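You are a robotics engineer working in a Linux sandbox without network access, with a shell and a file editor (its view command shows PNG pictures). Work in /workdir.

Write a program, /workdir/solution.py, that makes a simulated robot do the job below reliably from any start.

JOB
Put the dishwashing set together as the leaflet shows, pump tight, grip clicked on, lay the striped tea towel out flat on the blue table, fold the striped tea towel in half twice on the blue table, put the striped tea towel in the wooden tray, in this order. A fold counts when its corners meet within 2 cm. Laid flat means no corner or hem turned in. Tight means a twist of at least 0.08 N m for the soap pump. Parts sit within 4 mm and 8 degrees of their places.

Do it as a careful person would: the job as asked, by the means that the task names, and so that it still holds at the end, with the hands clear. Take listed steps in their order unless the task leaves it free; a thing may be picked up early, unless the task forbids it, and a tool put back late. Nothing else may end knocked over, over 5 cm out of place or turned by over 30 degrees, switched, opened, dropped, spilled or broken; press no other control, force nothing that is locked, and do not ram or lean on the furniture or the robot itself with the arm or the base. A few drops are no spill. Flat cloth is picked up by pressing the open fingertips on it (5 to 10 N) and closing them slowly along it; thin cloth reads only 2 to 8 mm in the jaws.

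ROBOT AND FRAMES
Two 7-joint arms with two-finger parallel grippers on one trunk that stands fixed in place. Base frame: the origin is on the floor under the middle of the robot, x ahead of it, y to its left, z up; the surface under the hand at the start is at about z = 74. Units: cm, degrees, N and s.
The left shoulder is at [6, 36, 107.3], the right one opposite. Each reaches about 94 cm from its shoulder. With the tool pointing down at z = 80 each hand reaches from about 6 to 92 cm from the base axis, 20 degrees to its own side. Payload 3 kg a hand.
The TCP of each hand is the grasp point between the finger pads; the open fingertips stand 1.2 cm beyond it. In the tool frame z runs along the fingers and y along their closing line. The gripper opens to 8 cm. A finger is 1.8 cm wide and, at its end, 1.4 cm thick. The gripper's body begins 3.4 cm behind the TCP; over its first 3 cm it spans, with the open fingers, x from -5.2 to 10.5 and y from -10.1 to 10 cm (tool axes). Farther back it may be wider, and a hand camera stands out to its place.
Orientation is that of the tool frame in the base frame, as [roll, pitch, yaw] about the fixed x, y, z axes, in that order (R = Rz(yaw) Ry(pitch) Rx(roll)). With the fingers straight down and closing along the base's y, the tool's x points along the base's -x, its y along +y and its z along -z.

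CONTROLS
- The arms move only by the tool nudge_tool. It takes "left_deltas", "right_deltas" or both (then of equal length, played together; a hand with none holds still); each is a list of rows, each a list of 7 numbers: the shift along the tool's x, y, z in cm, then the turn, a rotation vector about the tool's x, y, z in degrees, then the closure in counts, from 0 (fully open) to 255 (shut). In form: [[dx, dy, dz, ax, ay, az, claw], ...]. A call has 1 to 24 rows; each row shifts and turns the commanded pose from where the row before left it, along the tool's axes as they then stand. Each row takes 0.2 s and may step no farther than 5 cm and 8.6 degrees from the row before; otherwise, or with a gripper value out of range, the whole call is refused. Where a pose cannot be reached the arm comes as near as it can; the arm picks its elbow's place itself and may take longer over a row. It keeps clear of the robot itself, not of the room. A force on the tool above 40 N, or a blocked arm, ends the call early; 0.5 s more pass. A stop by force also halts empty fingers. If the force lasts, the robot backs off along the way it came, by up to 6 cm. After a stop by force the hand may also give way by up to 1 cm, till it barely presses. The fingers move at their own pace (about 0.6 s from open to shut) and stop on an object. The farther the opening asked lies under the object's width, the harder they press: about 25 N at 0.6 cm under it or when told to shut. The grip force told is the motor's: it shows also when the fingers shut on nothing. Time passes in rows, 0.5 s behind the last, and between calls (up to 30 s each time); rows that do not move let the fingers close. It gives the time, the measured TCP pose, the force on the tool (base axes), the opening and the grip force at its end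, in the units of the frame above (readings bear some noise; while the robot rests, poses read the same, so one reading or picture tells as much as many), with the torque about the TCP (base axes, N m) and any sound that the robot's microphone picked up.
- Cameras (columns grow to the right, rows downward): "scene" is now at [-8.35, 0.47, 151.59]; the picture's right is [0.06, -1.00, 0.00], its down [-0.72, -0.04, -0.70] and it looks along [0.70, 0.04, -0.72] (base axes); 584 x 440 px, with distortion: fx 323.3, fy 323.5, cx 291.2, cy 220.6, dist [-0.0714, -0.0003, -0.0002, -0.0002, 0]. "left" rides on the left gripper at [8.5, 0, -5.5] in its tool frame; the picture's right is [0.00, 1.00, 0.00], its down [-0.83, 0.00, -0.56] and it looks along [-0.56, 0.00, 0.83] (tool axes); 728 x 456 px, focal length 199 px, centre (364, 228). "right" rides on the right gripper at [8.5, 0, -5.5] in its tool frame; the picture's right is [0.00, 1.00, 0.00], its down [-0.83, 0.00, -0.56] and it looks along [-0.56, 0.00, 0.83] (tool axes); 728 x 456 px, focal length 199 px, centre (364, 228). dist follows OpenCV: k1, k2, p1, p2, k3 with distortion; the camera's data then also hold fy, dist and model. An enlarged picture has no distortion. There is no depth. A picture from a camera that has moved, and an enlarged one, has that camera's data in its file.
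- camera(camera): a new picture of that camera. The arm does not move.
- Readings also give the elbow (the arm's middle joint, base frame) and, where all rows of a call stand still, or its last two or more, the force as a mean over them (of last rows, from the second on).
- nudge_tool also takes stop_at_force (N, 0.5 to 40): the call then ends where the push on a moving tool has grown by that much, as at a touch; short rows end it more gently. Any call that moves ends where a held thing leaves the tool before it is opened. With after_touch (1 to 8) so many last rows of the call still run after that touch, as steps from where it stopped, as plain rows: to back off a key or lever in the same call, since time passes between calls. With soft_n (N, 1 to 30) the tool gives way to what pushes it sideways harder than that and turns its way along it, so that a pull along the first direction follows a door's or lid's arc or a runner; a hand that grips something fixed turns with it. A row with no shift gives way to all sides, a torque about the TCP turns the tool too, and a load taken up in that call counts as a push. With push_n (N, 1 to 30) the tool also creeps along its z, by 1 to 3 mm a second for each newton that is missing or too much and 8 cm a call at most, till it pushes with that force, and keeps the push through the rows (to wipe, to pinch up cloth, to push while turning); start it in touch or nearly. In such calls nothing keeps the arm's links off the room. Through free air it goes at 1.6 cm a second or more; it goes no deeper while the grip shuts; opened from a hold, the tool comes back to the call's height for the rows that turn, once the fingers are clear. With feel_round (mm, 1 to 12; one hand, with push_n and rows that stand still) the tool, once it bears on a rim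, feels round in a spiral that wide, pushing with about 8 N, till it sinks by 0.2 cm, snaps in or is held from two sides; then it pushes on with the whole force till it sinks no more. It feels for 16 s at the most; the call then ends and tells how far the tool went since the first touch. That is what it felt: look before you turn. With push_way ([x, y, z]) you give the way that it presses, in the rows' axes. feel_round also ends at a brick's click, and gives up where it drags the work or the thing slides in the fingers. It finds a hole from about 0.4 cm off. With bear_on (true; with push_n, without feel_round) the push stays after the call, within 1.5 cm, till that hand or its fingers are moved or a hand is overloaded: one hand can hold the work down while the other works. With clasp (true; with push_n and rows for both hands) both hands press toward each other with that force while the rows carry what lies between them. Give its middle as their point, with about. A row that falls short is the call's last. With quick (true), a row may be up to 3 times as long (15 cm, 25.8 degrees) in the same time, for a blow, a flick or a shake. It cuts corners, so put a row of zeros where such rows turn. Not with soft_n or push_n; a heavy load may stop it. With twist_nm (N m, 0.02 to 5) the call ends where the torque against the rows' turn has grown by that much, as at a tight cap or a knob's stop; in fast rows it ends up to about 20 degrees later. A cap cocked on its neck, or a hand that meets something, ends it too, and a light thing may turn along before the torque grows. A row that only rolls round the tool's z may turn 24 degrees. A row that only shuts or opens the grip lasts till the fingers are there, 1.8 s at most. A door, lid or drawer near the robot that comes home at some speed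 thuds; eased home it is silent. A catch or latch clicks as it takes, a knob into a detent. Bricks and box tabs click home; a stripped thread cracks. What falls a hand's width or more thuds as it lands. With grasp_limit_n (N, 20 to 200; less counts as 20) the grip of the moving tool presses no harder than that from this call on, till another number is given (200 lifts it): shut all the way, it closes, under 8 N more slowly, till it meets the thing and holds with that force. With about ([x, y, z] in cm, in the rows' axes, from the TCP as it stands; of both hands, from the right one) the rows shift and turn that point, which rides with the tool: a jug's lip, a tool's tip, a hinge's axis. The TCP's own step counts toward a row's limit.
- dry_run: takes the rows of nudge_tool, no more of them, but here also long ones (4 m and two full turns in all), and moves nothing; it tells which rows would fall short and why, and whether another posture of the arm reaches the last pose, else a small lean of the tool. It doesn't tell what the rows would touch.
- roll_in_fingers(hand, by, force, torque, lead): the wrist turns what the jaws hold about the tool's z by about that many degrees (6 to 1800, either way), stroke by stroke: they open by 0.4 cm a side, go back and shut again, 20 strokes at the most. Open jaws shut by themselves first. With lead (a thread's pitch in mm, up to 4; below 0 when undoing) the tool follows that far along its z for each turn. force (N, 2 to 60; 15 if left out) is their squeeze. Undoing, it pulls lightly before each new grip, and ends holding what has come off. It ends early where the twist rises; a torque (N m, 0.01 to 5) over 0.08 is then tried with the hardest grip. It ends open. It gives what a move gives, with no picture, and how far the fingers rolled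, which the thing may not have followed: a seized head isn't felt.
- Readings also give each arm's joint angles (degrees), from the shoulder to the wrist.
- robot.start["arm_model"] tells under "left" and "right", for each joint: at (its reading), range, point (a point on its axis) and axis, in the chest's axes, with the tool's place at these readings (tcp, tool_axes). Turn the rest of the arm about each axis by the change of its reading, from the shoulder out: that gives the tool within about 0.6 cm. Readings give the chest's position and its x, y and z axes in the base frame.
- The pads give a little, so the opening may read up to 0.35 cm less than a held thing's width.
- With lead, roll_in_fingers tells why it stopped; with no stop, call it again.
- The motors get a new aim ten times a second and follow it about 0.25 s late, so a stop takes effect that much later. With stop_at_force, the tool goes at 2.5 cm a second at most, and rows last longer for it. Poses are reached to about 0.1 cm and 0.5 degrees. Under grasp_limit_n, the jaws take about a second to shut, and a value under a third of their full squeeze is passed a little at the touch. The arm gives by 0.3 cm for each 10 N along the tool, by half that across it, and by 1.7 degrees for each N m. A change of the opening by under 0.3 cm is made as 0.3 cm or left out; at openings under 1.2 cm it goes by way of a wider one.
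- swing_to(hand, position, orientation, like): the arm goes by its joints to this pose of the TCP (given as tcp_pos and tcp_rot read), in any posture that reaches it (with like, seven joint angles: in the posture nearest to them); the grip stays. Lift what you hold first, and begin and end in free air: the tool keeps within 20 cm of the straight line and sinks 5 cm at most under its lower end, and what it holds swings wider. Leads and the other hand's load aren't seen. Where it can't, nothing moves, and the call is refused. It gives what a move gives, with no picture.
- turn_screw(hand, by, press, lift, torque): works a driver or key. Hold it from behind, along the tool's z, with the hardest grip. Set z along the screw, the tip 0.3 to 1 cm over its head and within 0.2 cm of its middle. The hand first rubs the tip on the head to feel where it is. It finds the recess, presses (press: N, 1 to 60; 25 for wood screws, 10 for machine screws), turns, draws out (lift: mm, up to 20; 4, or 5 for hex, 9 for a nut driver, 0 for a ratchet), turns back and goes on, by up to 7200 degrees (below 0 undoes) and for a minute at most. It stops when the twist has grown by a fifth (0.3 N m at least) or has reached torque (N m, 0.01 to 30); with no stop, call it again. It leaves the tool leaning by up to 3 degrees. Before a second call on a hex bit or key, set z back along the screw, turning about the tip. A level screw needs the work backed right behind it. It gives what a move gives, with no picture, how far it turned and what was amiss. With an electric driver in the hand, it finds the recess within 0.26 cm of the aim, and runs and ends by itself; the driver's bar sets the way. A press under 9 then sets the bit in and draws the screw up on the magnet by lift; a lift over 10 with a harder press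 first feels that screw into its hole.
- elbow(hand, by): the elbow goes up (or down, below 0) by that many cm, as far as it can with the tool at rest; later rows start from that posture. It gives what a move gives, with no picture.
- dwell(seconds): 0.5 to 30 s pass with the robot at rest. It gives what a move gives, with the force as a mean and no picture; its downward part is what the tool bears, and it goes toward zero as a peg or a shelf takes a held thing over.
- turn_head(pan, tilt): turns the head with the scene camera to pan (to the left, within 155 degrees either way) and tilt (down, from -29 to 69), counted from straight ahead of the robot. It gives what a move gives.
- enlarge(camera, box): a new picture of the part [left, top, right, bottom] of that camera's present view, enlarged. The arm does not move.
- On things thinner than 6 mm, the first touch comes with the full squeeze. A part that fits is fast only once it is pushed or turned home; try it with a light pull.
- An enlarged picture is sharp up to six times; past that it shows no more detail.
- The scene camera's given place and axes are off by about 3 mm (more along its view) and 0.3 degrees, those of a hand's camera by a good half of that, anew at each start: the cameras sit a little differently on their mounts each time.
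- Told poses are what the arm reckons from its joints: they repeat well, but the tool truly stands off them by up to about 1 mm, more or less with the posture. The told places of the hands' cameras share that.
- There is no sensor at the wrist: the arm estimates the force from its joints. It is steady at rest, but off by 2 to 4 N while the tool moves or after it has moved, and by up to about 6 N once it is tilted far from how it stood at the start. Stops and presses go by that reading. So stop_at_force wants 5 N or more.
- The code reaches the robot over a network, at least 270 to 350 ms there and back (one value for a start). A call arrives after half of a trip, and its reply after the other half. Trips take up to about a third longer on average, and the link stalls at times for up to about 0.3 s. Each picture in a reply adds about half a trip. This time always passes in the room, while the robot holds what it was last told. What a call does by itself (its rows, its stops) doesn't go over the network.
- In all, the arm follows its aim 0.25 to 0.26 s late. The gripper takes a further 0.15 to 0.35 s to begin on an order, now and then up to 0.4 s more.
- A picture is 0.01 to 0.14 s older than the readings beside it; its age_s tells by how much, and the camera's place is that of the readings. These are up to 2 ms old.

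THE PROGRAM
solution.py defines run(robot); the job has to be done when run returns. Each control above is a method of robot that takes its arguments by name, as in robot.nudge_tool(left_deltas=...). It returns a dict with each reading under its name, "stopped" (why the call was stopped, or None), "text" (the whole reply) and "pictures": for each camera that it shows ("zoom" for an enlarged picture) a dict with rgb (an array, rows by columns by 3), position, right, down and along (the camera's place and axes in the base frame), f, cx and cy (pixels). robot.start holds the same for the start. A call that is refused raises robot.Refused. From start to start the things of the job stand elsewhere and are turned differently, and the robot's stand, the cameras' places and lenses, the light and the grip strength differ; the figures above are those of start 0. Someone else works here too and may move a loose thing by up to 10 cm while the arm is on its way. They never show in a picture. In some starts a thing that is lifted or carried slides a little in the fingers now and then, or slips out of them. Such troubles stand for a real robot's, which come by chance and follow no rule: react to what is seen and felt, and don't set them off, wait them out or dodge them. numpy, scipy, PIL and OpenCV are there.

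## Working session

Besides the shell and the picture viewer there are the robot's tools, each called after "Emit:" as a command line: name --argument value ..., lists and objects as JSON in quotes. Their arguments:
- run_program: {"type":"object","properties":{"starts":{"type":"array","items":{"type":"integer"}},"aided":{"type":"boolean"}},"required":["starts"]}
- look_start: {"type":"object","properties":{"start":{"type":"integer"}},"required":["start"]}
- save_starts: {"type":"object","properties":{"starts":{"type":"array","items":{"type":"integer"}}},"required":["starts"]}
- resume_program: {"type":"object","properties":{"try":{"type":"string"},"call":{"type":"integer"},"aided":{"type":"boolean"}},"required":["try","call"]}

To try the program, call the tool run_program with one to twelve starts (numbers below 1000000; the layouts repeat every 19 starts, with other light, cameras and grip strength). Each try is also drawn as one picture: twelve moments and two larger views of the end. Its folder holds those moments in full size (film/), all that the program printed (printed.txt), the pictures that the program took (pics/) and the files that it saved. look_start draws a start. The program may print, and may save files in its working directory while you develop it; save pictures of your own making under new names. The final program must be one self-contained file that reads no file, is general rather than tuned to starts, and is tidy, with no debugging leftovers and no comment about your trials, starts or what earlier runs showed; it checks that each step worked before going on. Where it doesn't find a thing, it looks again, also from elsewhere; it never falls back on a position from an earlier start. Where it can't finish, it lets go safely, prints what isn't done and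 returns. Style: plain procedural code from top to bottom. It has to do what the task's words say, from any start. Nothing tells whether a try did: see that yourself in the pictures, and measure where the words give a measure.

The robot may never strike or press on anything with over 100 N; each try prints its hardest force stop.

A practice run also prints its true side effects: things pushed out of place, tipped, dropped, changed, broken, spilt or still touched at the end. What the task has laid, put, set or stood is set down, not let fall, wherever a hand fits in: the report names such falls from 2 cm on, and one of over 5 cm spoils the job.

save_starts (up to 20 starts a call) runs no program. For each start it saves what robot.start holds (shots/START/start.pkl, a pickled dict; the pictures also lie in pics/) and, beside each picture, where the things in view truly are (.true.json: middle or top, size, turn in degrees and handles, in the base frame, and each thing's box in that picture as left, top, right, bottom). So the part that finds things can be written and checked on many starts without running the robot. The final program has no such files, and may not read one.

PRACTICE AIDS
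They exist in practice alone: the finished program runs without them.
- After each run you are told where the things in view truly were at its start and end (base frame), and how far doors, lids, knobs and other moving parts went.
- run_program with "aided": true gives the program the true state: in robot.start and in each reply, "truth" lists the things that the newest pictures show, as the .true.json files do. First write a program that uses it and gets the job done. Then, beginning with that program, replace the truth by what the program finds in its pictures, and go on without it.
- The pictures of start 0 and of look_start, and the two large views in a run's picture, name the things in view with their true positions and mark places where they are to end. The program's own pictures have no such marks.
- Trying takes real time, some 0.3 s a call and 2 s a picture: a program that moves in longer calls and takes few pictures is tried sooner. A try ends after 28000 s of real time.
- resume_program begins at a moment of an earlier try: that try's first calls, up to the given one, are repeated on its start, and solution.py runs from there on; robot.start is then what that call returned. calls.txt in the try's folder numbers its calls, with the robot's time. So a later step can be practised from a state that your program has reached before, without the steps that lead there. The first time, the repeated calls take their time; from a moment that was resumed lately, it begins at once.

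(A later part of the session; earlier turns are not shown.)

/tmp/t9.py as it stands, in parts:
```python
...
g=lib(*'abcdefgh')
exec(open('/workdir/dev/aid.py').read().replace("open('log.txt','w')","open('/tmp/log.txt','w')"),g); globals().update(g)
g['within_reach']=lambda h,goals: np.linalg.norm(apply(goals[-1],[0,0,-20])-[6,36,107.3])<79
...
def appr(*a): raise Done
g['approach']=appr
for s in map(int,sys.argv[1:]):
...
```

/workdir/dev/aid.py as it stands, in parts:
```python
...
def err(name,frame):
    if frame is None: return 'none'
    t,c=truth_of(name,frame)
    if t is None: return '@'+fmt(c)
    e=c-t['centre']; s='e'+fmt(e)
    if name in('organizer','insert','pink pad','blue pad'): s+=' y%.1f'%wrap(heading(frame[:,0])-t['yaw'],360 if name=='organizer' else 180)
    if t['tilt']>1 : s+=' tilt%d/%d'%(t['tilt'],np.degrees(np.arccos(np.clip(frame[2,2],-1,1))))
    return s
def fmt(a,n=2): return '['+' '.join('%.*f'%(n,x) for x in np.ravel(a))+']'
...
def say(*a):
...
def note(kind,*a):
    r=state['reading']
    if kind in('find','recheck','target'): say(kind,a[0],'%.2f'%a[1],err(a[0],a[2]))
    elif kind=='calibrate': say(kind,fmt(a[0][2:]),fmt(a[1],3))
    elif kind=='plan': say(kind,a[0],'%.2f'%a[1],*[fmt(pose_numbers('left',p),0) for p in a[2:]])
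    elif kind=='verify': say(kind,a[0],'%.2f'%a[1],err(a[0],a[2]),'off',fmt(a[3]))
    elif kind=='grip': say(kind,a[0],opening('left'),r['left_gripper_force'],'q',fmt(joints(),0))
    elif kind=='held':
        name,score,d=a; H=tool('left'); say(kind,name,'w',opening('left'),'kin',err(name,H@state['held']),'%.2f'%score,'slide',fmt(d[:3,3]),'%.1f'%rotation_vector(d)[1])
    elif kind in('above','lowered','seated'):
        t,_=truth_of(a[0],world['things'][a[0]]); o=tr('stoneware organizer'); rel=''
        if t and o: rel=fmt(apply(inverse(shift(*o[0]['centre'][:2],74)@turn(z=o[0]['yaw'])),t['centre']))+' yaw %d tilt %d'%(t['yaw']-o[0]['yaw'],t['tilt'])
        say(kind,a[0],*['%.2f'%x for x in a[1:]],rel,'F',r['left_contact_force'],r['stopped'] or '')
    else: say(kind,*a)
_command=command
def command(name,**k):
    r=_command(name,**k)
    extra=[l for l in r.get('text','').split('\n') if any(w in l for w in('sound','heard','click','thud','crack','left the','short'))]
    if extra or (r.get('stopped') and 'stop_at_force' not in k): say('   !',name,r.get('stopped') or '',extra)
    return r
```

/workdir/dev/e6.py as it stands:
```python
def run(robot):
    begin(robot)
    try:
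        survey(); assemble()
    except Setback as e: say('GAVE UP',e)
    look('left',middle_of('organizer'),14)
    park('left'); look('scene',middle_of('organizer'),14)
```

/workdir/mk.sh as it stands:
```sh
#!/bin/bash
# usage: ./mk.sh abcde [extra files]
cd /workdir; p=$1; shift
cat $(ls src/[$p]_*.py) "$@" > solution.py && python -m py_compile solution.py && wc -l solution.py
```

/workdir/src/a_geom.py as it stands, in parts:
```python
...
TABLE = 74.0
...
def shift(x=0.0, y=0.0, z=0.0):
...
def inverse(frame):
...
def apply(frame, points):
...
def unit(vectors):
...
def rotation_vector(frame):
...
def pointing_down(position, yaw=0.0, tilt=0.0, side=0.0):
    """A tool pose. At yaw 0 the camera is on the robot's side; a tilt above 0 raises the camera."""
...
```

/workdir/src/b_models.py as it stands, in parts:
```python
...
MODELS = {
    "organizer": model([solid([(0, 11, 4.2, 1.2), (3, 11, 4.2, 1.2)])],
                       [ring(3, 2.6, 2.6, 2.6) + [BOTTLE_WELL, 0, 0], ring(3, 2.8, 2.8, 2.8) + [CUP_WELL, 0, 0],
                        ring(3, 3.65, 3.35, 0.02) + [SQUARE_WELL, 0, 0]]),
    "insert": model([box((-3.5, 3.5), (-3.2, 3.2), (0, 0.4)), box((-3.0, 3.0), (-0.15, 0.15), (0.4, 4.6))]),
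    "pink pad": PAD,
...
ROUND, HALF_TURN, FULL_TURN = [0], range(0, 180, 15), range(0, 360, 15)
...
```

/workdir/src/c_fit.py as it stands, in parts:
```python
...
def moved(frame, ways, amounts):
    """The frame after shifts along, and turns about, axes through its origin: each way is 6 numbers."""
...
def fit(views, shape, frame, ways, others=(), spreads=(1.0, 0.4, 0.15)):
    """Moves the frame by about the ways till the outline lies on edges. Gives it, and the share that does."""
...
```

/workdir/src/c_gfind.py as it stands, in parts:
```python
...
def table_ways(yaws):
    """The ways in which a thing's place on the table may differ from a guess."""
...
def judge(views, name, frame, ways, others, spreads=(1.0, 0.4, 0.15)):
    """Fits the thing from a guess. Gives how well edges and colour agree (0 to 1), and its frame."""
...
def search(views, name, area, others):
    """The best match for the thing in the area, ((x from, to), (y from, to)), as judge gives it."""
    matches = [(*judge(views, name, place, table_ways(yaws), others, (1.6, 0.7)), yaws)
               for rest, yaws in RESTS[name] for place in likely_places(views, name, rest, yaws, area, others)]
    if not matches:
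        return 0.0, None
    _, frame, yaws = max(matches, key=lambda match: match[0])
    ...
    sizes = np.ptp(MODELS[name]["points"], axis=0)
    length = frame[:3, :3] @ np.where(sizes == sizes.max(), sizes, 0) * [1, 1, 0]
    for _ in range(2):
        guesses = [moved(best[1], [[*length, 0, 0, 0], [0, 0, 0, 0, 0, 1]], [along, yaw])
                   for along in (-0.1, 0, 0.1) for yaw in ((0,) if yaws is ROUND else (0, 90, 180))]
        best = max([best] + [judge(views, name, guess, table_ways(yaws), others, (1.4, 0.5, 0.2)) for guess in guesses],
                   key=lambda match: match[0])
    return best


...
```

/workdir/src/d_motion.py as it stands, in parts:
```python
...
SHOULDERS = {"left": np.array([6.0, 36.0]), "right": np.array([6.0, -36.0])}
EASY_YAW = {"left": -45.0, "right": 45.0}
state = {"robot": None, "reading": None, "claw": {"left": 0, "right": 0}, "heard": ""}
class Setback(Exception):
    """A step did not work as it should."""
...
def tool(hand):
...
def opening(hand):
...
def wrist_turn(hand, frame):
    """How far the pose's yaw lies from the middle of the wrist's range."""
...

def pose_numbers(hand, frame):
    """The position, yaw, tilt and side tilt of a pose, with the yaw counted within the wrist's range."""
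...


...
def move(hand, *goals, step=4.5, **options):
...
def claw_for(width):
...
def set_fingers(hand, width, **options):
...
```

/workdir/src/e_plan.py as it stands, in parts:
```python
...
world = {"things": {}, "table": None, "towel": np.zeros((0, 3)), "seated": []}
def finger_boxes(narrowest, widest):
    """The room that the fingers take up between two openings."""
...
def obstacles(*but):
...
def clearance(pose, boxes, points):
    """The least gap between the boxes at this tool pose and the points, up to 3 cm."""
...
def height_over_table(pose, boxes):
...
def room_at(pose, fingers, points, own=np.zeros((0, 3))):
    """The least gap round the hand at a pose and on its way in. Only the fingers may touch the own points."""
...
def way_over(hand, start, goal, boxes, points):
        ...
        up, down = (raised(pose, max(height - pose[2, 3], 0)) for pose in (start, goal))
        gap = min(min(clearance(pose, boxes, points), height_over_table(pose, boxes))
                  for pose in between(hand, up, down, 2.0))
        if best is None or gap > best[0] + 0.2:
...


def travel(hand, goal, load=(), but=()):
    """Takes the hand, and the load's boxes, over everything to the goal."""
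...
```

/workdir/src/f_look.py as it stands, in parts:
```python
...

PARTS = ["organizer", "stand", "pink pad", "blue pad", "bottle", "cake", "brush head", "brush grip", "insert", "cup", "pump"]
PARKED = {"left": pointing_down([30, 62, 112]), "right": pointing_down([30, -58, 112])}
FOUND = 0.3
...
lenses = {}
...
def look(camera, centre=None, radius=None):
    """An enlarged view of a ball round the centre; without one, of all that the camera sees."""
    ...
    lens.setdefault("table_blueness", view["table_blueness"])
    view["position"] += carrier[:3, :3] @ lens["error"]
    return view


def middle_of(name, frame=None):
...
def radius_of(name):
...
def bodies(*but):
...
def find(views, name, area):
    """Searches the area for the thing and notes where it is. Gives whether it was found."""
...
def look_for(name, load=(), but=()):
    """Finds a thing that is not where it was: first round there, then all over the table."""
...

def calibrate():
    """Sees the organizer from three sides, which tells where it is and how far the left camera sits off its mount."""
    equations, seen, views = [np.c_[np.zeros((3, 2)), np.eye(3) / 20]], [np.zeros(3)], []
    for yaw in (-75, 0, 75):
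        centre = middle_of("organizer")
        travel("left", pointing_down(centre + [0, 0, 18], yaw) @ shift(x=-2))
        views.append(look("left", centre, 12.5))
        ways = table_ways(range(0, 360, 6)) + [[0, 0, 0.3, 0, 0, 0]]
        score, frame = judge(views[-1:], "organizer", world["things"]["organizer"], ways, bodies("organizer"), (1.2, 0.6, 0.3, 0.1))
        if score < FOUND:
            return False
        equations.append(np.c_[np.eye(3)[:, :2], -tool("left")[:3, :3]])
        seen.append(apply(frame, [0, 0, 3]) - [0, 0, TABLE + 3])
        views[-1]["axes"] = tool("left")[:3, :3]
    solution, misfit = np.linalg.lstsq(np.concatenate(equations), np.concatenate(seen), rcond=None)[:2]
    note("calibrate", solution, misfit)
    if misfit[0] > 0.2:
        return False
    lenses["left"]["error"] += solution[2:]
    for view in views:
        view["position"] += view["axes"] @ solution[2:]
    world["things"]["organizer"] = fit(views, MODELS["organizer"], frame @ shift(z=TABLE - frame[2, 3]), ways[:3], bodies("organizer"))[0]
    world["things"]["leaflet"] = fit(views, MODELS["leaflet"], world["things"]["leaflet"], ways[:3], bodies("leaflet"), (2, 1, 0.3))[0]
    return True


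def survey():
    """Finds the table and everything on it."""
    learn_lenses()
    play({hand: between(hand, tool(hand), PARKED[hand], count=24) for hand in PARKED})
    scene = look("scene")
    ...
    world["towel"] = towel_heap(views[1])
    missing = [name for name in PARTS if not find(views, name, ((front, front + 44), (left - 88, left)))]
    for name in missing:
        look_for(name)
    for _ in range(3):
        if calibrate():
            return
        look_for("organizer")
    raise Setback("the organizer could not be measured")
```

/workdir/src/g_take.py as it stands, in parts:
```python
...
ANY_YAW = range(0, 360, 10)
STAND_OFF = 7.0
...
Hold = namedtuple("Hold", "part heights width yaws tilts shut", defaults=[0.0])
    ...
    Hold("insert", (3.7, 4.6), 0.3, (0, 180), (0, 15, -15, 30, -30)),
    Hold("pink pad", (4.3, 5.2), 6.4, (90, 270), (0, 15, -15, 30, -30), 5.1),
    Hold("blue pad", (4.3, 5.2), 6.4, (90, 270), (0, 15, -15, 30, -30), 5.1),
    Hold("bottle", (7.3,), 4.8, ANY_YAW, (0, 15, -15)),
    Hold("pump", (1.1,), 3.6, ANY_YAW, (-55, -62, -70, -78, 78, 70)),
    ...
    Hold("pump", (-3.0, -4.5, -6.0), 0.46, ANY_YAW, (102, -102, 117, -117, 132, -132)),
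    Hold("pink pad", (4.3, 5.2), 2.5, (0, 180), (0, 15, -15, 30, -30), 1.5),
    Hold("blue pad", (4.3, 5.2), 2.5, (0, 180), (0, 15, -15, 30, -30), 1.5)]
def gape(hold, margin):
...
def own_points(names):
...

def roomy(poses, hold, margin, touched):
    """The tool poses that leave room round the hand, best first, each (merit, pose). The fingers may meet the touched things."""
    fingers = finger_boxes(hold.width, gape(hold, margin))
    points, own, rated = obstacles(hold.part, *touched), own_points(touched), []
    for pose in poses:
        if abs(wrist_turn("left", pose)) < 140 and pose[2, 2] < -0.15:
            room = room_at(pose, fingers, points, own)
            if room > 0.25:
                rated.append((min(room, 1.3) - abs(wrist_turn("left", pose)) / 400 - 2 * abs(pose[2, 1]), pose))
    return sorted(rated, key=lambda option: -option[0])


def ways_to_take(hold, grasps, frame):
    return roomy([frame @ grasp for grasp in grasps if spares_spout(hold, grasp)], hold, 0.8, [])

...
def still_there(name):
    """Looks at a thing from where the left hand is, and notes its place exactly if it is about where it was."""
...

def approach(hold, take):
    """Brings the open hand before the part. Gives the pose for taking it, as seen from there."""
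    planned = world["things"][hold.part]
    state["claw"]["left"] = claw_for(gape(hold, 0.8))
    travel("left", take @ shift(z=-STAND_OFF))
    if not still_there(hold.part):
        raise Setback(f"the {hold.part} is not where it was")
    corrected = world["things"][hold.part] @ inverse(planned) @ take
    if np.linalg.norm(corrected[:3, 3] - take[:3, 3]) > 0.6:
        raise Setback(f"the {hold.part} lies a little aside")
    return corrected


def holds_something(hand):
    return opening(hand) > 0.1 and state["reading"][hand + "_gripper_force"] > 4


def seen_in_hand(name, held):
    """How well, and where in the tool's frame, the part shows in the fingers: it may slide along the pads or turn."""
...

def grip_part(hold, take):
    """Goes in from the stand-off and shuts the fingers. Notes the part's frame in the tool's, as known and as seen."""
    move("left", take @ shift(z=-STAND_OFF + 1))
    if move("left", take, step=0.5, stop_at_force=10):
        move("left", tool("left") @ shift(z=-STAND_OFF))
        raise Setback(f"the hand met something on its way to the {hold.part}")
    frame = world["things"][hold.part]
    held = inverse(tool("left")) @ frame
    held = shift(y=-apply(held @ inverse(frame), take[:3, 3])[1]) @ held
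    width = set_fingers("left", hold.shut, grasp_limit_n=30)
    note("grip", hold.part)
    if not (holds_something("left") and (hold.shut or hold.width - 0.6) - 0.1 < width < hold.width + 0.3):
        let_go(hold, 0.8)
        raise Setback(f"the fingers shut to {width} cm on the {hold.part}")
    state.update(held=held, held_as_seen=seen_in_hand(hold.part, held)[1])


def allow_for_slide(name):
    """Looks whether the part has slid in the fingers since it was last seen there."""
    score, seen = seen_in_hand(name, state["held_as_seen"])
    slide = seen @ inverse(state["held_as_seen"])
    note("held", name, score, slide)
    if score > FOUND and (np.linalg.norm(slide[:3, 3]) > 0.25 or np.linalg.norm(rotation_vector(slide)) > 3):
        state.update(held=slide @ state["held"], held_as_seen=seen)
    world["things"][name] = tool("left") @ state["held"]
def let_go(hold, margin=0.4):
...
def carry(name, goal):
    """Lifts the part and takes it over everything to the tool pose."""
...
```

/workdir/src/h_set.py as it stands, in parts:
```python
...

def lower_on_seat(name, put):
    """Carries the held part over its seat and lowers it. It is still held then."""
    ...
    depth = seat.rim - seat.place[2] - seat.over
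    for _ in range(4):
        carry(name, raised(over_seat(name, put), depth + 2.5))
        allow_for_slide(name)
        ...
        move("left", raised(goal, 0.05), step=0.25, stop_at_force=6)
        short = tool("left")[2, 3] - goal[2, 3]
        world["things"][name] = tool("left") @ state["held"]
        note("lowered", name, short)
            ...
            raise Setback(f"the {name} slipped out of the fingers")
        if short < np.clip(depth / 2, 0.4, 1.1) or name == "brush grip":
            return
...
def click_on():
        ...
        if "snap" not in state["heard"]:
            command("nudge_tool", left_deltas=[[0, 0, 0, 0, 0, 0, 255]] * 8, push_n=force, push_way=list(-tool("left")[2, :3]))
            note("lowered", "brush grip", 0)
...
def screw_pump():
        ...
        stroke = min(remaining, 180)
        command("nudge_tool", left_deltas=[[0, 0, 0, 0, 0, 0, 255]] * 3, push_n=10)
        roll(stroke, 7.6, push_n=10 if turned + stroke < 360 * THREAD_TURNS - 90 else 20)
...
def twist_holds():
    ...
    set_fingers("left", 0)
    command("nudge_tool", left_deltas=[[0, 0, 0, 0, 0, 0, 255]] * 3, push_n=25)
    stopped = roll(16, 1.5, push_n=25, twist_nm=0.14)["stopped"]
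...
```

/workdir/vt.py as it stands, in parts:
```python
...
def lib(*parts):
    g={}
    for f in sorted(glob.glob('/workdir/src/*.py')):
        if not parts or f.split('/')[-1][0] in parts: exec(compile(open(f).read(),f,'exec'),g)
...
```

```bash
cd /workdir && cat > ed.py <<'E'
def sub(f,a,b,n=1):
    f=f if '/' in f else [x for x in __import__('glob').glob('src/*.py') if x.split('/')[1].startswith(f)][0]
    s=open(f).read(); assert a in s,(f,a); open(f,'w').write(s.replace(a,b,n))
def func(f,name,new):
    """replace top-level def name by new text"""
    import re
    f=f if '/' in f else [x for x in __import__('glob').glob('src/*.py') if x.split('/')[1].startswith(f)][0]
    s=open(f).read(); m=re.search(r'^def %s\(.*?(?=\n\n\n|\Z)'%name,s,re.S|re.M); assert m,(f,name)
    open(f,'w').write(s[:m.start()]+new.strip('\n')+s[m.end():] if new else s[:m.start()]+s[m.end()+3:])
E
python - <<'E'
from ed import *
sub('d_','def pose_numbers','''def arm_stretch(hand, frame):
    """How far the wrist is from the shoulder at this pose. The arm manages about 21 to 71 cm."""
    x, y, z = apply(inverse(frame), [*SHOULDERS[hand], SHOULDER_HEIGHT])
    return np.hypot(np.hypot(x, y) - 8.8, z + 20.7)


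def pose_numbers''')
sub('d_','EASY_YAW =','SHOULDER_HEIGHT = 107.3\nEASY_YAW =')
sub('e_','min(clearance(pose, boxes, points), height_over_table(pose, boxes))\n','min(clearance(pose, boxes, points), height_over_table(pose, boxes), arm_stretch(hand, pose) - 20.5)\n')
func('g_','roomy','''
def roomy(poses, hold, margin, touched):
    """The tool poses that leave room round the hand, best first, each (merit, pose). The fingers may meet the touched things."""
    fingers = finger_boxes(hold.width, gape(hold, margin))
    points, own, rated = obstacles(hold.part, *touched), own_points(touched), []
    for pose in poses:
        twist = abs(wrist_turn("left", pose))
        stretch = min(arm_stretch("left", pose), arm_stretch("left", pose @ shift(z=-STAND_OFF)))
        if twist < 140 and stretch > 22.5 and pose[2, 2] < -0.15:
            room = room_at(pose, fingers, points, own)
            if room > 0.25:
                rated.append((min(room, 1.3) - twist / 400 - 2 * abs(pose[2, 1]) - max(27 - stretch, 0) / 6, pose))
    return sorted(rated, key=lambda option: -option[0])
''')
func('g_','approach','''
def approach(hold, take):
    """Brings the open hand before the part. Gives the pose for taking it, as seen from there."""
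    grasp = inverse(world["things"][hold.part]) @ take
    state["claw"]["left"] = claw_for(gape(hold, 0.8))
    for _ in range(3):
        travel("left", take @ shift(z=-STAND_OFF))
        if not still_there(hold.part):
            break
        planned, take = take, world["things"][hold.part] @ grasp
        if np.linalg.norm(planned[:3, 3] - take[:3, 3]) < 0.6:
            return take
        if not roomy([take], hold, 0.8, []):
            break
    raise Setback(f"the {hold.part} is not where it was")
''')
func('g_','seen_in_hand','''
def seen_in_hand(name, held, gain):
    """Where in the tool's frame the part shows, if it matches better there by the gain: it may slide or turn in the pads."""
    hand = tool("left")
    frame, spin = hand @ held, hand[:3, 1] * 5
    ways = [[*0.3 * hand[:3, 0], 0, 0, 0], [*0.3 * hand[:3, 2], 0, 0, 0],
            [*np.cross(np.radians(spin), frame[:3, 3] - hand[:3, 3]), *spin]]
    view = look("left", middle_of(name, frame), radius_of(name) + 2)
    kept = judge([view], name, frame, ways, [], (0.1,))[0]
    score, frame = max((judge([view], name, frame, ways, [], (spread, 0.5, 0.2, 0.1)) for spread in (0.5, 1, 2, 3, 4)),
                       key=lambda match: match[0])
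    note("held", name, kept, score, inverse(hand) @ frame @ inverse(held))
    return inverse(hand) @ frame if score > max(kept + gain, FOUND) else held
''')
func('g_','allow_for_slide','''
def allow_for_slide(name):
    """Looks whether the part has slid in the fingers since it was last seen there."""
    seen = seen_in_hand(name, state["held_as_seen"], 0.08)
    state.update(held=seen @ inverse(state["held_as_seen"]) @ state["held"], held_as_seen=seen)
    world["things"][name] = tool("left") @ state["held"]
''')
func('g_','grip_part','''
def grip_part(hold, take):
    """Goes in from the stand-off and shuts the fingers. Notes the part's frame in the tool's, as known and as seen."""
    move("left", take @ shift(z=-STAND_OFF + 1))
    move("left", take, step=0.5, stop_at_force=10)
    if np.linalg.norm(tool("left")[:3, 3] - take[:3, 3]) > 0.45:
        move("left", tool("left") @ shift(z=-STAND_OFF))
        raise Setback(f"the hand did not get to the {hold.part}")
    frame = world["things"][hold.part]
    held = inverse(tool("left")) @ frame
    held = shift(y=-apply(held @ inverse(frame), take[:3, 3])[1]) @ held
    width = set_fingers("left", max(hold.width - hold.gives - 1, 0), grasp_limit_n=30)
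    note("grip", hold.part)
    if not (holds_something("left") and hold.width - hold.gives - 0.9 < width < hold.width + 0.3):
        let_go(hold, 0.8)
        raise Setback(f"the fingers shut to {width} cm on the {hold.part}")
    state.update(held=held, held_as_seen=seen_in_hand(hold.part, held, 0.0))
''')
sub('g_','set_fingers("left", max(hold.width - hold.gives - 1, 0), grasp_limit_n=30)','set_fingers("left", hold.shut, grasp_limit_n=30)')
sub('g_','hold.width - hold.gives - 0.9 < width','(hold.shut or hold.width - 0.6) < width')
sub('g_','(0, 15, -15, 30, -30), 5.1)','(0, 15, -15, 30, -30), 4.0)',2)
sub('g_','(0, 15, -15, 30, -30), 1.5)','(0, 15, -15, 30, -30), 0.7)',2)
sub('g_','Hold("bottle", (7.3,), 4.8, ANY_YAW, (0, 15, -15))','Hold("bottle", (7.3,), 4.8, ANY_YAW, (0, 15, -15, 30))')
sub('h_','''        short = tool("left")[2, 3] - goal[2, 3]
''','''        if tool("left")[2, 3] - goal[2, 3] > slack and name != "brush grip":
            note("feel", name)
            press_down(8, feel_round=4)
        short = tool("left")[2, 3] - goal[2, 3]
''')
sub('h_','if short < np.clip(depth / 2, 0.4, 1.1) or','if short < slack or')
sub('h_','''    for _ in range(4):
        carry(''','''    slack = np.clip(depth / 2, 0.4, 1.1)
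    for _ in range(4):
        carry(''')
sub('h_','def lower_on_seat','''def press_down(force, rows=3, **options):
    command("nudge_tool", left_deltas=[[0, 0, 0, 0, 0, 0, state["claw"]["left"]]] * rows, push_n=force,
            push_way=(-tool("left")[2, :3]).tolist(), **options)


def lower_on_seat''')
sub('h_','command("nudge_tool", left_deltas=[[0, 0, 0, 0, 0, 0, 255]] * 8, push_n=force, push_way=list(-tool("left")[2, :3]))','press_down(force, 8)')
sub('h_','command("nudge_tool", left_deltas=[[0, 0, 0, 0, 0, 0, 255]] * 3, push_n=10)','press_down(10)')
sub('h_','command("nudge_tool", left_deltas=[[0, 0, 0, 0, 0, 0, 255]] * 3, push_n=25)','press_down(25)')
func('f_look','calibrate','''
def calibrate():
    """Sees the organizer from several sides, which tells where it is and how far the left camera sits off its mount."""
    equations, seen, views = [np.c_[np.zeros((3, 2)), np.eye(3) / 20]], [np.zeros(3)], []
    for yaw, offset in ((-75, 2), (0, -6), (0, 3), (75, 2)):
        centre = middle_of("organizer")
        travel("left", pointing_down(centre + [0, 0, 16], yaw) @ shift(x=offset))
        views.append(look("left", centre, 12.5))
        views[-1]["axes"] = tool("left")[:3, :3]
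        sight = unit(centre - views[-1]["position"])
        ways = table_ways(range(0, 360, 6)) + [[*0.5 * sight, 0, 0, 0]]
        score, frame = max((judge(views[-1:], "organizer", world["things"]["organizer"], ways, bodies("organizer"),
                                  (spread, 0.6, 0.3, 0.1)) for spread in (1.0, 1.5, 2.0)), key=lambda match: match[0])
        if score < FOUND:
            return False
        weights = np.eye(3) - 0.6 * np.outer(sight, sight)
        equations.append(weights @ np.c_[np.eye(3)[:, :2], -views[-1]["axes"]])
        seen.append(weights @ (apply(frame, [0, 0, 3]) - [0, 0, TABLE + 3]))
    solution, misfit = np.linalg.lstsq(np.concatenate(equations), np.concatenate(seen), rcond=None)[:2]
    note("calibrate", solution, misfit)
    if misfit[0] > 0.05:
        return False
    lenses["left"]["error"] += solution[2:]
    for view in views:
        view["position"] += view["axes"] @ solution[2:]
    frame[:3, 3] = *solution[:2], TABLE
    world["things"]["organizer"] = fit(views, MODELS["organizer"], frame, ways[:3], bodies("organizer"), (0.3, 0.1))[0]
    world["things"]["leaflet"] = fit(views, MODELS["leaflet"], world["things"]["leaflet"], ways[:3], bodies("leaflet"), (2, 1, 0.3))[0]
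    return True
''')
sub('c_gfind','''    length = frame[:3, :3] @ np.where(sizes == sizes.max(), sizes, 0) * [1, 1, 0]
    for _ in range(2):
        guesses = [moved(best[1], [[*length, 0, 0, 0], [0, 0, 0, 0, 0, 1]], [along, yaw])
                   for along in (-0.1, 0, 0.1) for yaw in ((0,) if yaws is ROUND else (0, 90, 180))]
''','''    length = frame[:3, :3] @ np.where(sizes == sizes.max(), sizes, 0) * [1, 1, 0]
    for _ in range(2):
        if yaws is ROUND:
            guesses = [shift(x, y) @ best[1] for x, y in ((1.3, 0), (-1.3, 0), (0, 1.3), (0, -1.3))]
        else:
            guesses = [moved(best[1], [[*length, 0, 0, 0], [0, 0, 0, 0, 0, 1]], [along, yaw])
                       for along in (-0.1, 0, 0.1) for yaw in (0, 90, 180)]
''')
sub('f_look','''    missing = [name for name in PARTS if not find(views, name, ((front, front + 44), (left - 88, left)))]
    for name in missing:
        look_for(name)
    for _ in range(3):
        if calibrate():
            return
        look_for("organizer")
    raise Setback("the organizer could not be measured")
''','''    area = (front, front + 44), (left - 88, left)
    found = find(views, "organizer", area)
    for attempt in range(4):
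        if attempt or not found:
            look_for("organizer")
        if calibrate():
            break
    else:
        raise Setback("the organizer could not be measured")
    for view in views:
        view["position"] += view["axes"] @ lenses["left"]["error"]
    for name in [name for name in PARTS if not find(views, name, area)]:
        look_for(name)
''')
sub('f_look','PARTS = ["organizer", ','PARTS = [')
sub('f_look','''    view["position"] += carrier[:3, :3] @ lens["error"]
''','''    view.update(axes=carrier[:3, :3], position=view["position"] + carrier[:3, :3] @ lens["error"])
''')
sub('f_look','''        views[-1]["axes"] = tool("left")[:3, :3]
''','')
s=open('dev/aid.py').read()
i=s.index("        name,score,d=a"); j=s.index("    elif kind in('above'")
s=s[:i]+"        name,kept,score,d=a; H=tool('left'); say(kind,name,'w',opening('left'),'kin',err(name,H@state['held']) if 'held' in state else '','%.2f %.2f'%(kept,score),'slide',fmt(d[:3,3]),'%.1f'%rotation_vector(d)[1])\n"+s[j:]
s=s.replace("e=c-t['centre']; s='e'+fmt(e)","e=c-t['centre']; s='e'+fmt(e@tool('left')[:3,:3])").replace("('above','lowered','seated')","('above','lowered','seated','feel')").replace("r['stopped'] or '')\n    else","(r['stopped'] or '')[:50])\n    else")
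s=s.replace("say('   !',name,r.get('stopped') or '',extra)","say('   !',name,(r.get('stopped') or '')[:130],[e[:150] for e in extra if not e.startswith('stopped')])")
open('dev/aid.py','w').write(s)
sub('g_','''    note("grip", hold.part)
''','''    note("grip", hold.part)
''')
sub('g_','    state.update(held=held, held_as_seen=seen_in_hand(hold.part, held, 0.0))','    state["held"] = held\n    state["held_as_seen"] = seen_in_hand(hold.part, held, 0.0)')
E
(python /tmp/t9.py 0 1 2 3 4 5 6 7 8 9 > /tmp/o1 2>&1 &) ; python /tmp/t9.py 10 11 12 13 14 15 16 17 18 > /tmp/o2 2>&1; sleep 3; cat /tmp/o1 /tmp/o2 | grep -o '^[0-9]*:\|\[[a-z ]* aside[^)]*)\]\|\[[a-z ]*STUCK\]\|Error.*' | tr '\n' ' '; ./mk.sh a-h dev/aid.py dev/e6.py
```

```text
0: 1: [pump aside ('pump', 0.46, '[62 46 77 -68 -15 4]', '[53 15 74]', 0)] 2: 3: 4: 5: 6: 7: 8: [pump aside ('pump', 3.6, '[45 10 76 -103 15 -4]', '[40 14 74]', 0)] 9: [pump aside ('pump', 0.46, '[62 7 78 -97 15 -4]', '[52 1 74]', -30)] 10: 11: [pump aside ('pump', 3.6, '[39 27 76 2 15 -4]', '[44 17 74]', 0)] 12: [pink pad aside ('pink pad', 2.5, '[37 24 79 0 15 -0]', '[48 5 74]', 0)] 13: [insert aside ('insert', 0.3, '[65 30 79 71 30 -0]', '[54 1 74]', -30)] 14: [insert aside ('insert', 0.3, '[46 24 79 10 45 -0]', '[43 16 74]', 0)] [pump aside ('pump', 0.46, '[55 55 78 21 15 4]', '[34 55 74]', -60)] 15: [pump aside ('pump', 0.46, '[52 47 78 -18 -29 -7]', '[53 5 74]', 0)] 16: [pump aside ('pump', 0.46, '[65 30 78 35 15 -4]', '[44 -14 74]', 0)] 17: [pump aside ('pump', 0.46, '[50 37 78 -51 26 -26]', '[52 2 74]', -30)] 18: [pump aside ('pump', 0.46, '[49 6 77 -10 0 3]', '[49 45 74]', 0)] 1325 solution.py
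```

Emit:
run_program --starts '[2,14,17,12]' --aided true

```text
start 2: the program ran to its end; ended at 332 s after 151 calls; force stops 0; side effects: st pump is still touched; picture: runs/015_start2/film.png
truly, at the start (base frame, cm): stoneware organizer middle [71.3, 22.2, 75.5], turned -100.0 degrees; drain insert middle [56.0, 12.5, 76.3], turned 54.0 degrees; scouring pad middle [44.9, 31.0, 76.5], turned 121.0 degrees; scouring pad middle [50.7, 25.5, 76.5], turned 86.0 degrees; amber soap bottle middle [59.6, 0.3, 79.1], turned -158.0 degrees; brush cup middle [57.9, 24.8, 75.4], turned 114.0 degrees; dish soap cake middle [67.6, -0.1, 74.6], turned 73.0 degrees; pot brush head middle [45.4, 13.6, 76.3], turned 118.0 degrees; soap pump middle [43.0, 43.6, 76.2], turned 127.0 degrees; pot brush grip middle [49.9, 4.2, 75.8], turned 2.0 degrees; striped tea towel middle [67.2, -18.9, 76.6], its own corners [[68.8, -17.4, 74.6], [80.2, -15.6, 76.6], [68.4, -12.4, 76.0], [52.2, -23.0, 74.4]], 17% lying open; blue table top [69.9, -5.0, 74.0], turned -90.0 degrees; tray top [60.0, -42.0, 74.5], turned -90.0 degrees; pump stand middle [57.5, 34.0, 78.2], turned -90.0 degrees; leaflet middle [89.1, 27.2, 87.3], turned -89.0 degrees; wooden tray middle [60.0, -42.0, 75.1], turned -90.0 degrees
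truly, at the end (base frame, cm): stoneware organizer middle [71.6, 22.0, 75.5], turned -101.0 degrees; drain insert middle [70.3, 15.7, 77.3], turned 80.0 degrees; scouring pad middle [68.6, 16.0, 77.9], turned 79.0 degrees; scouring pad middle [71.9, 15.4, 77.9], turned 79.0 degrees; amber soap bottle middle [73.2, 29.5, 80.1], turned -127.0 degrees; brush cup middle [57.9, 24.8, 75.4], turned 114.0 degrees; dish soap cake middle [67.6, -0.1, 74.6], turned 73.0 degrees; pot brush head middle [45.4, 13.6, 76.3], turned 118.0 degrees; soap pump middle [27.9, 61.3, 111.0], turned 50.0 degrees; pot brush grip middle [49.9, 4.2, 75.8], turned 2.0 degrees; striped tea towel middle [67.2, -18.9, 76.6], its own corners [[68.8, -17.4, 74.6], [80.2, -15.6, 76.6], [68.4, -12.4, 76.0], [52.2, -23.0, 74.4]], 17% lying open; blue table top [69.9, -5.0, 74.0], turned -90.0 degrees; tray top [60.0, -42.0, 74.5], turned -90.0 degrees

start 14: the program ran to its end; ended at 356 s after 181 calls; force stops 0; side effects: none; picture: runs/015_start14/film.png
truly, at the start (base frame, cm): stoneware organizer middle [56.1, 29.3, 75.5], turned -90.0 degrees; drain insert middle [45.8, 24.2, 76.3], turned -170.0 degrees; scouring pad middle [36.7, 44.7, 76.5], turned -20.0 degrees; scouring pad middle [28.7, 37.6, 76.5], turned 82.0 degrees; amber soap bottle middle [42.7, 34.2, 79.1], turned -108.0 degrees; brush cup middle [32.9, 21.5, 75.4], turned -67.0 degrees; dish soap cake middle [53.9, 11.6, 74.6], turned -135.0 degrees; pot brush head middle [35.9, 5.1, 76.3], turned 169.0 degrees; soap pump middle [50.8, 52.6, 76.5], turned 174.0 degrees; pot brush grip middle [35.8, 38.2, 75.8], turned -178.0 degrees; striped tea towel middle [48.9, -5.9, 76.4], its own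 corners [[52.1, -7.8, 74.1], [61.3, -0.6, 76.2], [48.1, -2.8, 80.3], [37.9, -16.8, 74.1]], 18% lying open; blue table top [54.9, 5.0, 74.0], turned -90.0 degrees; tray top [45.0, -32.0, 74.5], turned -90.0 degrees; pump stand middle [51.1, 47.4, 78.2], turned -61.0 degrees; leaflet middle [72.8, 25.4, 87.3], turned -93.0 degrees; wooden tray middle [45.0, -32.0, 75.1], turned -90.0 degrees
truly, at the end (base frame, cm): stoneware organizer middle [56.1, 29.3, 75.5], turned -90.0 degrees; drain insert middle [56.2, 23.0, 77.3], turned 90.0 degrees; scouring pad middle [54.2, 22.8, 79.1], turned -90.0 degrees; scouring pad middle [57.8, 22.9, 77.9], turned -89.0 degrees; amber soap bottle middle [56.2, 36.9, 80.1], turned -140.0 degrees; brush cup middle [32.9, 21.5, 75.4], turned -67.0 degrees; dish soap cake middle [53.9, 11.6, 74.6], turned -135.0 degrees; pot brush head middle [51.4, -10.1, 77.2], turned -108.0 degrees; soap pump middle [50.8, 52.6, 76.5], turned 174.0 degrees; pot brush grip middle [35.8, 38.2, 75.8], turned -178.0 degrees; striped tea towel middle [48.9, -6.1, 75.9], its own corners [[52.1, -7.8, 74.1], [61.3, -0.6, 76.0], [47.5, -4.5, 79.7], [37.6, -16.7, 74.1]], 18% lying open; blue table top [54.9, 5.0, 74.0], turned -90.0 degrees; tray top [45.0, -32.0, 74.5], turned -90.0 degrees; pump stand middle [51.1, 47.4, 78.2], turned -61.0 degrees

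start 17: the program ran to its end; ended at 356 s after 169 calls; force stops 0; side effects: st pump is still touched; picture: runs/015_start17/film.png
truly, at the start (base frame, cm): stoneware organizer middle [57.6, 33.3, 75.5], turned -98.0 degrees; drain insert middle [49.2, 13.5, 76.3], turned 77.0 degrees; scouring pad middle [38.2, 11.5, 76.5], turned 115.0 degrees; scouring pad middle [33.7, 26.5, 76.5], turned 155.0 degrees; amber soap bottle middle [45.9, 24.8, 79.1], turned -103.0 degrees; brush cup middle [28.3, 17.5, 75.4], turned 65.0 degrees; dish soap cake middle [38.2, -0.8, 74.6], turned -77.0 degrees; pot brush head middle [59.8, 14.9, 76.3], turned 82.0 degrees; soap pump middle [47.3, 40.7, 76.3], turned 126.0 degrees; pot brush grip middle [37.0, 19.3, 75.8], turned -72.0 degrees; striped tea towel middle [55.8, -10.2, 76.4], its own corners [[59.5, -12.6, 74.1], [69.9, -7.2, 75.4], [59.7, -3.7, 77.6], [46.7, -16.6, 77.6]], 19% lying open; blue table top [54.9, 0.0, 74.0], turned -90.0 degrees; tray top [45.0, -37.0, 74.5], turned -90.0 degrees; pump stand middle [42.4, 39.1, 78.2], turned -89.0 degrees; wooden tray middle [45.0, -37.0, 75.1], turned -90.0 degrees; leaflet middle [74.9, 31.0, 87.3], turned -90.0 degrees
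truly, at the end (base frame, cm): stoneware organizer middle [57.6, 33.3, 75.5], turned -98.0 degrees; drain insert middle [56.6, 26.9, 77.3], turned -99.0 degrees; scouring pad middle [54.9, 27.3, 77.9], turned -98.0 degrees; scouring pad middle [58.3, 26.8, 77.9], turned -98.0 degrees; amber soap bottle middle [58.7, 40.9, 80.1], turned -82.0 degrees; brush cup middle [28.3, 17.5, 75.4], turned 65.0 degrees; dish soap cake middle [38.2, -0.8, 74.6], turned -77.0 degrees; pot brush head middle [59.8, 14.9, 76.3], turned 82.0 degrees; soap pump middle [32.6, 61.1, 110.8], turned -41.0 degrees; pot brush grip middle [37.0, 17.3, 75.8], turned -102.0 degrees; striped tea towel middle [55.8, -10.2, 76.4], its own corners [[59.5, -12.6, 74.1], [69.9, -7.2, 75.4], [59.7, -3.7, 77.6], [46.7, -16.6, 77.6]], 19% lying open; blue table top [54.9, 0.0, 74.0], turned -90.0 degrees; tray top [45.0, -37.0, 74.5], turned -90.0 degrees; pump stand middle [42.3, 39.1, 78.2], turned -88.0 degrees

start 12: the program ran to its end; ended at 362 s after 166 calls; force stops 0; side effects: st pump is still touched; picture: runs/015_start12/film.png
truly, at the start (base frame, cm): stoneware organizer middle [61.8, 16.5, 75.5], turned -86.0 degrees; drain insert middle [49.4, 4.1, 76.3], turned 112.0 degrees; scouring pad middle [36.9, 23.6, 76.5], turned 180.0 degrees; scouring pad middle [46.5, 34.2, 76.5], turned 15.0 degrees; amber soap bottle middle [36.7, 36.8, 79.1], turned -87.0 degrees; brush cup middle [38.5, 10.1, 75.4], turned 123.0 degrees; dish soap cake middle [51.0, -6.7, 74.6], turned 5.0 degrees; pot brush head middle [43.2, -5.6, 76.3], turned -116.0 degrees; soap pump middle [53.3, 32.8, 76.2], turned 96.0 degrees; pot brush grip middle [58.4, -4.3, 75.8],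 turned 50.0 degrees; striped tea towel middle [51.1, -22.5, 76.5], its own corners [[53.2, -21.4, 75.0], [64.2, -19.7, 76.9], [46.2, -19.4, 77.3], [41.8, -35.2, 74.5]], 19% lying open; blue table top [59.9, -15.0, 74.0], turned -90.0 degrees; tray top [50.0, -52.0, 74.5], turned -90.0 degrees; leaflet middle [78.6, 3.2, 87.3], turned -90.0 degrees; pump stand middle [47.7, 24.6, 78.2], turned -86.0 degrees
truly, at the end (base frame, cm): stoneware organizer middle [61.8, 16.5, 75.5], turned -86.0 degrees; drain insert middle [62.3, 10.2, 77.3], turned 94.0 degrees; scouring pad middle [60.4, 10.0, 79.0], turned -86.0 degrees; scouring pad middle [63.9, 10.3, 77.9], turned 94.0 degrees; amber soap bottle middle [61.2, 24.1, 80.1], turned -100.0 degrees; brush cup middle [38.5, 10.1, 75.4], turned 123.0 degrees; dish soap cake middle [51.0, -6.7, 74.6], turned 5.0 degrees; pot brush head middle [43.2, -5.6, 76.3], turned -116.0 degrees; soap pump middle [28.0, 62.9, 110.8], turned 170.0 degrees; pot brush grip middle [58.4, -4.3, 75.8], turned 50.0 degrees; striped tea towel middle [51.1, -22.5, 76.5], its own corners [[53.2, -21.4, 75.0], [64.2, -19.7, 76.9], [46.2, -19.4, 77.3], [41.8, -35.2, 74.5]], 19% lying open; blue table top [59.9, -15.0, 74.0], turned -90.0 degrees; tray top [50.0, -52.0, 74.5], turned -90.0 degrees; wooden tray middle [50.0, -52.0, 75.1], turned -90.0 degrees; post cap middle [53.0, 67.0, 75.1], turned -90.0 degrees
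```

```bash
cd /workdir; cat > lg.sh <<'E'
#!/bin/bash
# lg.sh run pattern [starts]
r=$1; p=$2; shift 2
for d in runs/${r}_start*; do s=${d##*start}; if [ $# -gt 0 ] && [[ ! " $* " =~ " $s " ]]; then continue; fi; echo "== $s"; grep -E "$p" $d/log.txt | sed 's/-0\.00/0/g; s/0\.00/0/g; s/  */ /g' | cut -c1-${W:-170}; done
E
chmod +x lg.sh; ./lg.sh 015 'SETB|GAVE|!|calib|seated|feel|twist|aside'
```

```text
== 12
 33.6 calibrate [-0.05 0.28 -0.30] [02]
 70.0 SETBACK the insert is not where it was
 103.7 seated insert [6.32 0.06 3.30] yaw 180 tilt 0 F [2.2, 1.1, -0.5] 
 134.4 seated pink pad [6.33 1.66 3.90] yaw 180 tilt 0 F [0.4, 0.1, 0.3] 
 134.4 aside blue pad 2.5 [37 24 79 -2 15 -0] [48 5 74] 0
 192.4 seated blue pad [6.39 -1.85 5.00] yaw 0 tilt 29 F [0.4, -0.3, 0.3] 
 221.6 seated bottle [-7.82 0.05 6.10] yaw -27 tilt 0 F [0.6, 0.0, -0.5] 
 270.8 feel pump [-9.31 0.25 10.70] yaw 204 tilt 9 F [1.2, 3.7, 1.5] stopped in row 5 (left hand): the force on the too
 304.2 feel pump [-10.03 -0.10 10.50] yaw 204 tilt 13 F [0.8, 1.6, 0.5] stopped in row 4 (left hand): the force on the too
 337.5 feel pump [-10.13 -0.09 10.50] yaw 205 tilt 12 F [0.5, 1.5, 0.2] stopped in row 4 (left hand): the force on the too
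 357.1 SETBACK the pump did not go into its place
 357.1 GAVE UP the pump did not go into its place
== 14
 32.6 calibrate [0.01 0.03 0.27] [02]
 32.6 aside insert 0.3 [46 24 79 10 45 -0] [43 16 74] 0
 119.8 seated insert [6.30 0.10 3.30] yaw 180 tilt 0 F [-0.2, 0.8, 1.4] 
 134.2 ! nudge_tool stopped in row 1 (left hand): the held thing left the tool; the commanded pose is now the measured one []
 164.9 seated pink pad [6.40 1.70 3.90] yaw 1 tilt 0 F [-0.9, -0.1, -0.4] 
 182.9 ! nudge_tool stopped in row 1 (left hand): the held thing left the tool; the commanded pose is now the measured one []
 187.2 SETBACK the fingers shut to 4.03 cm on the blue pad
 204.5 ! nudge_tool stopped in row 3 (left hand): the held thing left the tool; the commanded pose is now the measured one []
 225.4 seated blue pad [6.50 -1.90 5.10] yaw 0 tilt 34 F [-1.1, 0.1, -0.1] 
 229.7 SETBACK the bottle is not where it was
 261.4 seated bottle [-7.60 0.10 6.10] yaw -50 tilt 0 F [-1.2, 0.0, 1.6] 
 261.4 aside pump 3.6 [24 1 76 -81 -0 -3] [34 55 74] 0
 267.6 SETBACK the pump is not where it was
 272.0 aside brush head 4.0 [36 5 77 -90 -0 -0] [34 55 74] 0
 291.3 ! nudge_tool stopped in row 3 (left hand): the held thing left the tool; the commanded pose is now the measured one []
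 291.3 SETBACK the brush head slipped out of the fingers
 312.6 ! nudge_tool ['heard: thud']
 314.1 SETBACK the pump is not where it was
 335.9 SETBACK the pump is not where it was
 349.0 SETBACK the pump is not where it was
 349.0 GAVE UP the pump could not be put in its place
== 17
 33.5 calibrate [0.18 0.04 -0.19] [02]
 93.9 feel insert [6.17 -0.04 5.10] yaw 0 tilt 3 F [-0.6, -3.1, -1.1] stopped in row 3 (left hand): the force on the too
 99.2 ! nudge_tool stopped in row 3 (left hand): it sank and bears again, or is held from two sides; the commanded pose is now the measured one []
 105.0 seated insert [6.48 -0.10 3.30] yaw -1 tilt 0 F [-0.5, -2.0, -0.5] 
 105.0 aside pink pad 6.4 [34 27 78 -116 45 -0] [49 5 74] 0
 124.7 ! nudge_tool stopped in row 3 (left hand): the held thing left the tool; the commanded pose is now the measured one []
 177.6 seated pink pad [6.34 1.60 3.90] yaw 0 tilt 0 F [-1.7, -0.5, -2.5] 
 214.4 seated blue pad [6.32 -1.84 3.90] yaw 0 tilt 0 F [0.2, -1.1, -1.2] 
 242.8 seated bottle [-7.68 0.03 6.10] yaw 16 tilt 0 F [0.8, -1.2, -1.4] 
 242.8 aside pump 0.46 [50 37 78 -50 26 -26] [49 8 74] 0
 348.6 SETBACK the pump did not go into its place
 348.6 GAVE UP the pump did not go into its place
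== 2
 37.1 calibrate [0.37 -0.01 -0.58] [03]
 93.2 feel insert [6.89 0.10 5.20] yaw 180 tilt 2 F [0.5, -0.4, -0.7] stopped in row 3 (left hand): the force on the too
 106.4 ! nudge_tool stopped in row 3 (left hand): it sank and bears again, or is held from two sides; the commanded pose is now the measured one []
 112.7 seated insert [6.43 -0.07 3.30] yaw 181 tilt 0 F [1.1, 0.6, -0.4] 
 145.4 seated pink pad [6.42 1.55 3.90] yaw 180 tilt 0 F [0.4, 0.5, -0.6] 
 177.2 seated blue pad [6.46 -1.80 3.90] yaw 180 tilt 0 F [0.3, -0.1, -0.9] 
 208.9 seated bottle [-7.67 0.14 6.10] yaw -26 tilt 0 F [0.3, 1.0, -0.8] 
 227.9 ! nudge_tool stopped in row 5 (left hand): the held thing left the tool; the commanded pose is now the measured one []
 227.9 SETBACK the left hand was stopped on its way: stopped in row 5 (left hand): the held thing left the tool; the commanded pose is now the measured one
 241.9 ! nudge_tool ['heard: thud']
 241.9 SETBACK the pump is not where it was
 324.0 SETBACK the pump did not go into its place
 324.0 GAVE UP the pump did not go into its place
```

```bash
cd /workdir && sed -i "s| s/0\\\\.00/0/g;| s/0\\\\.00\\\\b/0/g;|" lg.sh; W=200 ./lg.sh 015 'pump' 2 17 12 | grep -v ' find '
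```

```text
== 12
 221.6 plan pump 1.95 [55 34 76 50 47 5] [61 24 85 -56 -55 0]
 228.4 recheck pump 0.49 e[-0.07 -0.06 -0.15] tilt102/102
 235.3 grip pump 3.46 19.9 q [-8 41 -1 111 38 69 15]
 235.3 held pump w 3.46 kin e[-0.11 -0.01 -0.22] tilt102/102 0.58 0.62 slide [0.18 0 0.07] 1.6
 245.2 held pump w 3.46 kin e[-0.12 -0.02 -0.24] 0.29 0.42 slide [-0.82 0 0.43] -9.2
 259.7 held pump w 3.46 kin e[-1.17 -0.10 0.42] tilt9/0 0.29 0.34 slide [-0.39 0 0.38] 0.3
 263.3 above pump [-9.31 0.25 17.10] yaw 204 tilt 9 F [0.5, -0.2, 0.5] 
 270.8 feel pump [-9.31 0.25 10.70] yaw 204 tilt 9 F [1.2, 3.7, 1.5] stopped in row 5 (left hand): the force on the too
 288.2 lowered pump 2.04 [-9.31 0.25 10.70] yaw 206 tilt 15 F [1.2, 5.8, 6.6] 
 293.4 held pump w 3.46 kin e[-1.34 -0.06 0.77] tilt15/0 0.31 0.42 slide [-0.79 0 0.18] 1.5
 297.1 above pump [-10.03 -0.10 16.80] yaw 204 tilt 13 F [0.9, 1.9, 0.8] 
 304.2 feel pump [-10.03 -0.10 10.50] yaw 204 tilt 13 F [0.8, 1.6, 0.5] stopped in row 4 (left hand): the force on the too
 321.6 lowered pump 2.28 [-10.03 -0.10 10.50] yaw 205 tilt 12 F [0.7, 2.6, 7.1] 
 326.7 held pump w 3.46 kin e[-2.05 -0.09 0.81] tilt12/0 0.35 0.37 slide [0.05 0 -0.02] 3.0
 330.3 above pump [-10.03 -0.10 16.60] yaw 204 tilt 12 F [0.8, 1.8, -0.6] 
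 337.5 feel pump [-10.13 -0.09 10.50] yaw 205 tilt 12 F [0.5, 1.5, 0.2] stopped in row 4 (left hand): the force on the too
 354.9 lowered pump 2.25 [-10.02 0 10.50] yaw 205 tilt 11 F [0.5, 3.6, 6.2] 
 357.1 SETBACK the pump did not go into its place
 357.1 GAVE UP the pump did not go into its place
== 17
 242.8 plan pump 1.75 [49 11 76 -68 -24 -4] [59 41 85 -88 78 -0]
 242.8 aside pump 0.46 [50 37 78 -50 26 -26] [49 8 74] 0
 249.4 recheck pump 0.41 e[0.05 -0.02 0.01] tilt102/102
 256.1 grip pump 0.32 39.3 q [13 23 -6 140 -64 37 8]
 256.1 held pump w 0.32 kin e[0.02 0.06 -0.06] tilt102/102 0.40 0.48 slide [-0.45 0 0.76] 3.7
 272.3 plan pump 1.76 [48 10 76 -71 -24 -4] [59 41 85 -88 78 -0]
 282.0 recheck pump 0.52 e[0.40 0.07 -0.33] tilt102/102
 288.7 grip pump 3.47 27.3 q [-12 37 35 145 2 -11 -57]
 288.7 held pump w 3.47 kin e[0.43 0.02 -0.33] tilt102/102 0.49 0.53 slide [0.16 0 0.05] 1.1
 295.3 held pump w 3.47 kin e[0.47 -0.01 -0.35] 0.39 0.43 slide [-0.28 0 0.04] -0.3
 311.1 held pump w 3.47 kin e[0.43 -0.02 -0.39] 0.40 0.41 slide [-0.40 0 0.11] -0.9
 326.8 held pump w 3.47 kin e[0.52 -0.03 -0.31] 0.40 0.41 slide [-0.69 0 0.23] -1.9
 342.4 held pump w 3.47 kin e[0.50 0.08 -0.37] 0.42 0.42 slide [-0.24 0 0.04] -0.4
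 348.6 SETBACK the pump did not go into its place
 348.6 GAVE UP the pump did not go into its place
== 2
 208.9 plan pump 1.92 [44 46 76 80 47 5] [73 30 85 -51 -55 -0]
 217.2 recheck pump 0.48 e[0 -0.12 -0.11] tilt102/102
 223.8 grip pump 3.47 29.8 q [-21 30 -7 135 52 59 10]
 223.8 held pump w 3.47 kin e[0.02 -0.06 -0.11] tilt102/102 0.35 0.39 slide [-0.41 0 0.31] -2.9
 232.1 plan pump 1.86 [65 41 76 -30 32 4] [73 30 85 -51 -70 -0]
 241.9 recheck pump 0 e[-11.40 14.83 -8.49] tilt102/102
 241.9 SETBACK the pump is not where it was
 245.2 plan pump 1.51 [46 37 76 11 24 7] [73 30 85 -51 -78 -0]
 254.6 recheck pump 0.51 e[-0.12 0.01 -0.04] tilt102/102
 261.5 grip pump 3.48 28.9 q [-6 25 1 138 12 41 0]
 261.5 held pump w 3.48 kin e[-0.11 0 -0.05] tilt102/102 0.52 0.52 slide [-0.06 0 0.12] -4.7
 270.6 held pump w 3.48 kin e[-0.20 0.05 -0.08] 0.41 0.49 slide [0.01 0 0.20] -5.4
 286.5 held pump w 3.48 kin e[-0.21 -0.03 0.33] tilt5/0 0.43 0.45 slide [-0.11 0 0.13] -0.0
 302.2 held pump w 3.48 kin e[-0.21 0 0.33] tilt6/0 0.45 0.47 slide [-0.08 0 0.13] -0.1
 317.7 held pump w 3.48 kin e[-0.21 0.03 0.35] tilt5/0 0.40 0.39 slide [-0.02 0 0.09] 0.2
 324.0 SETBACK the pump did not go into its place
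 324.0 GAVE UP the pump did not go into its place
```

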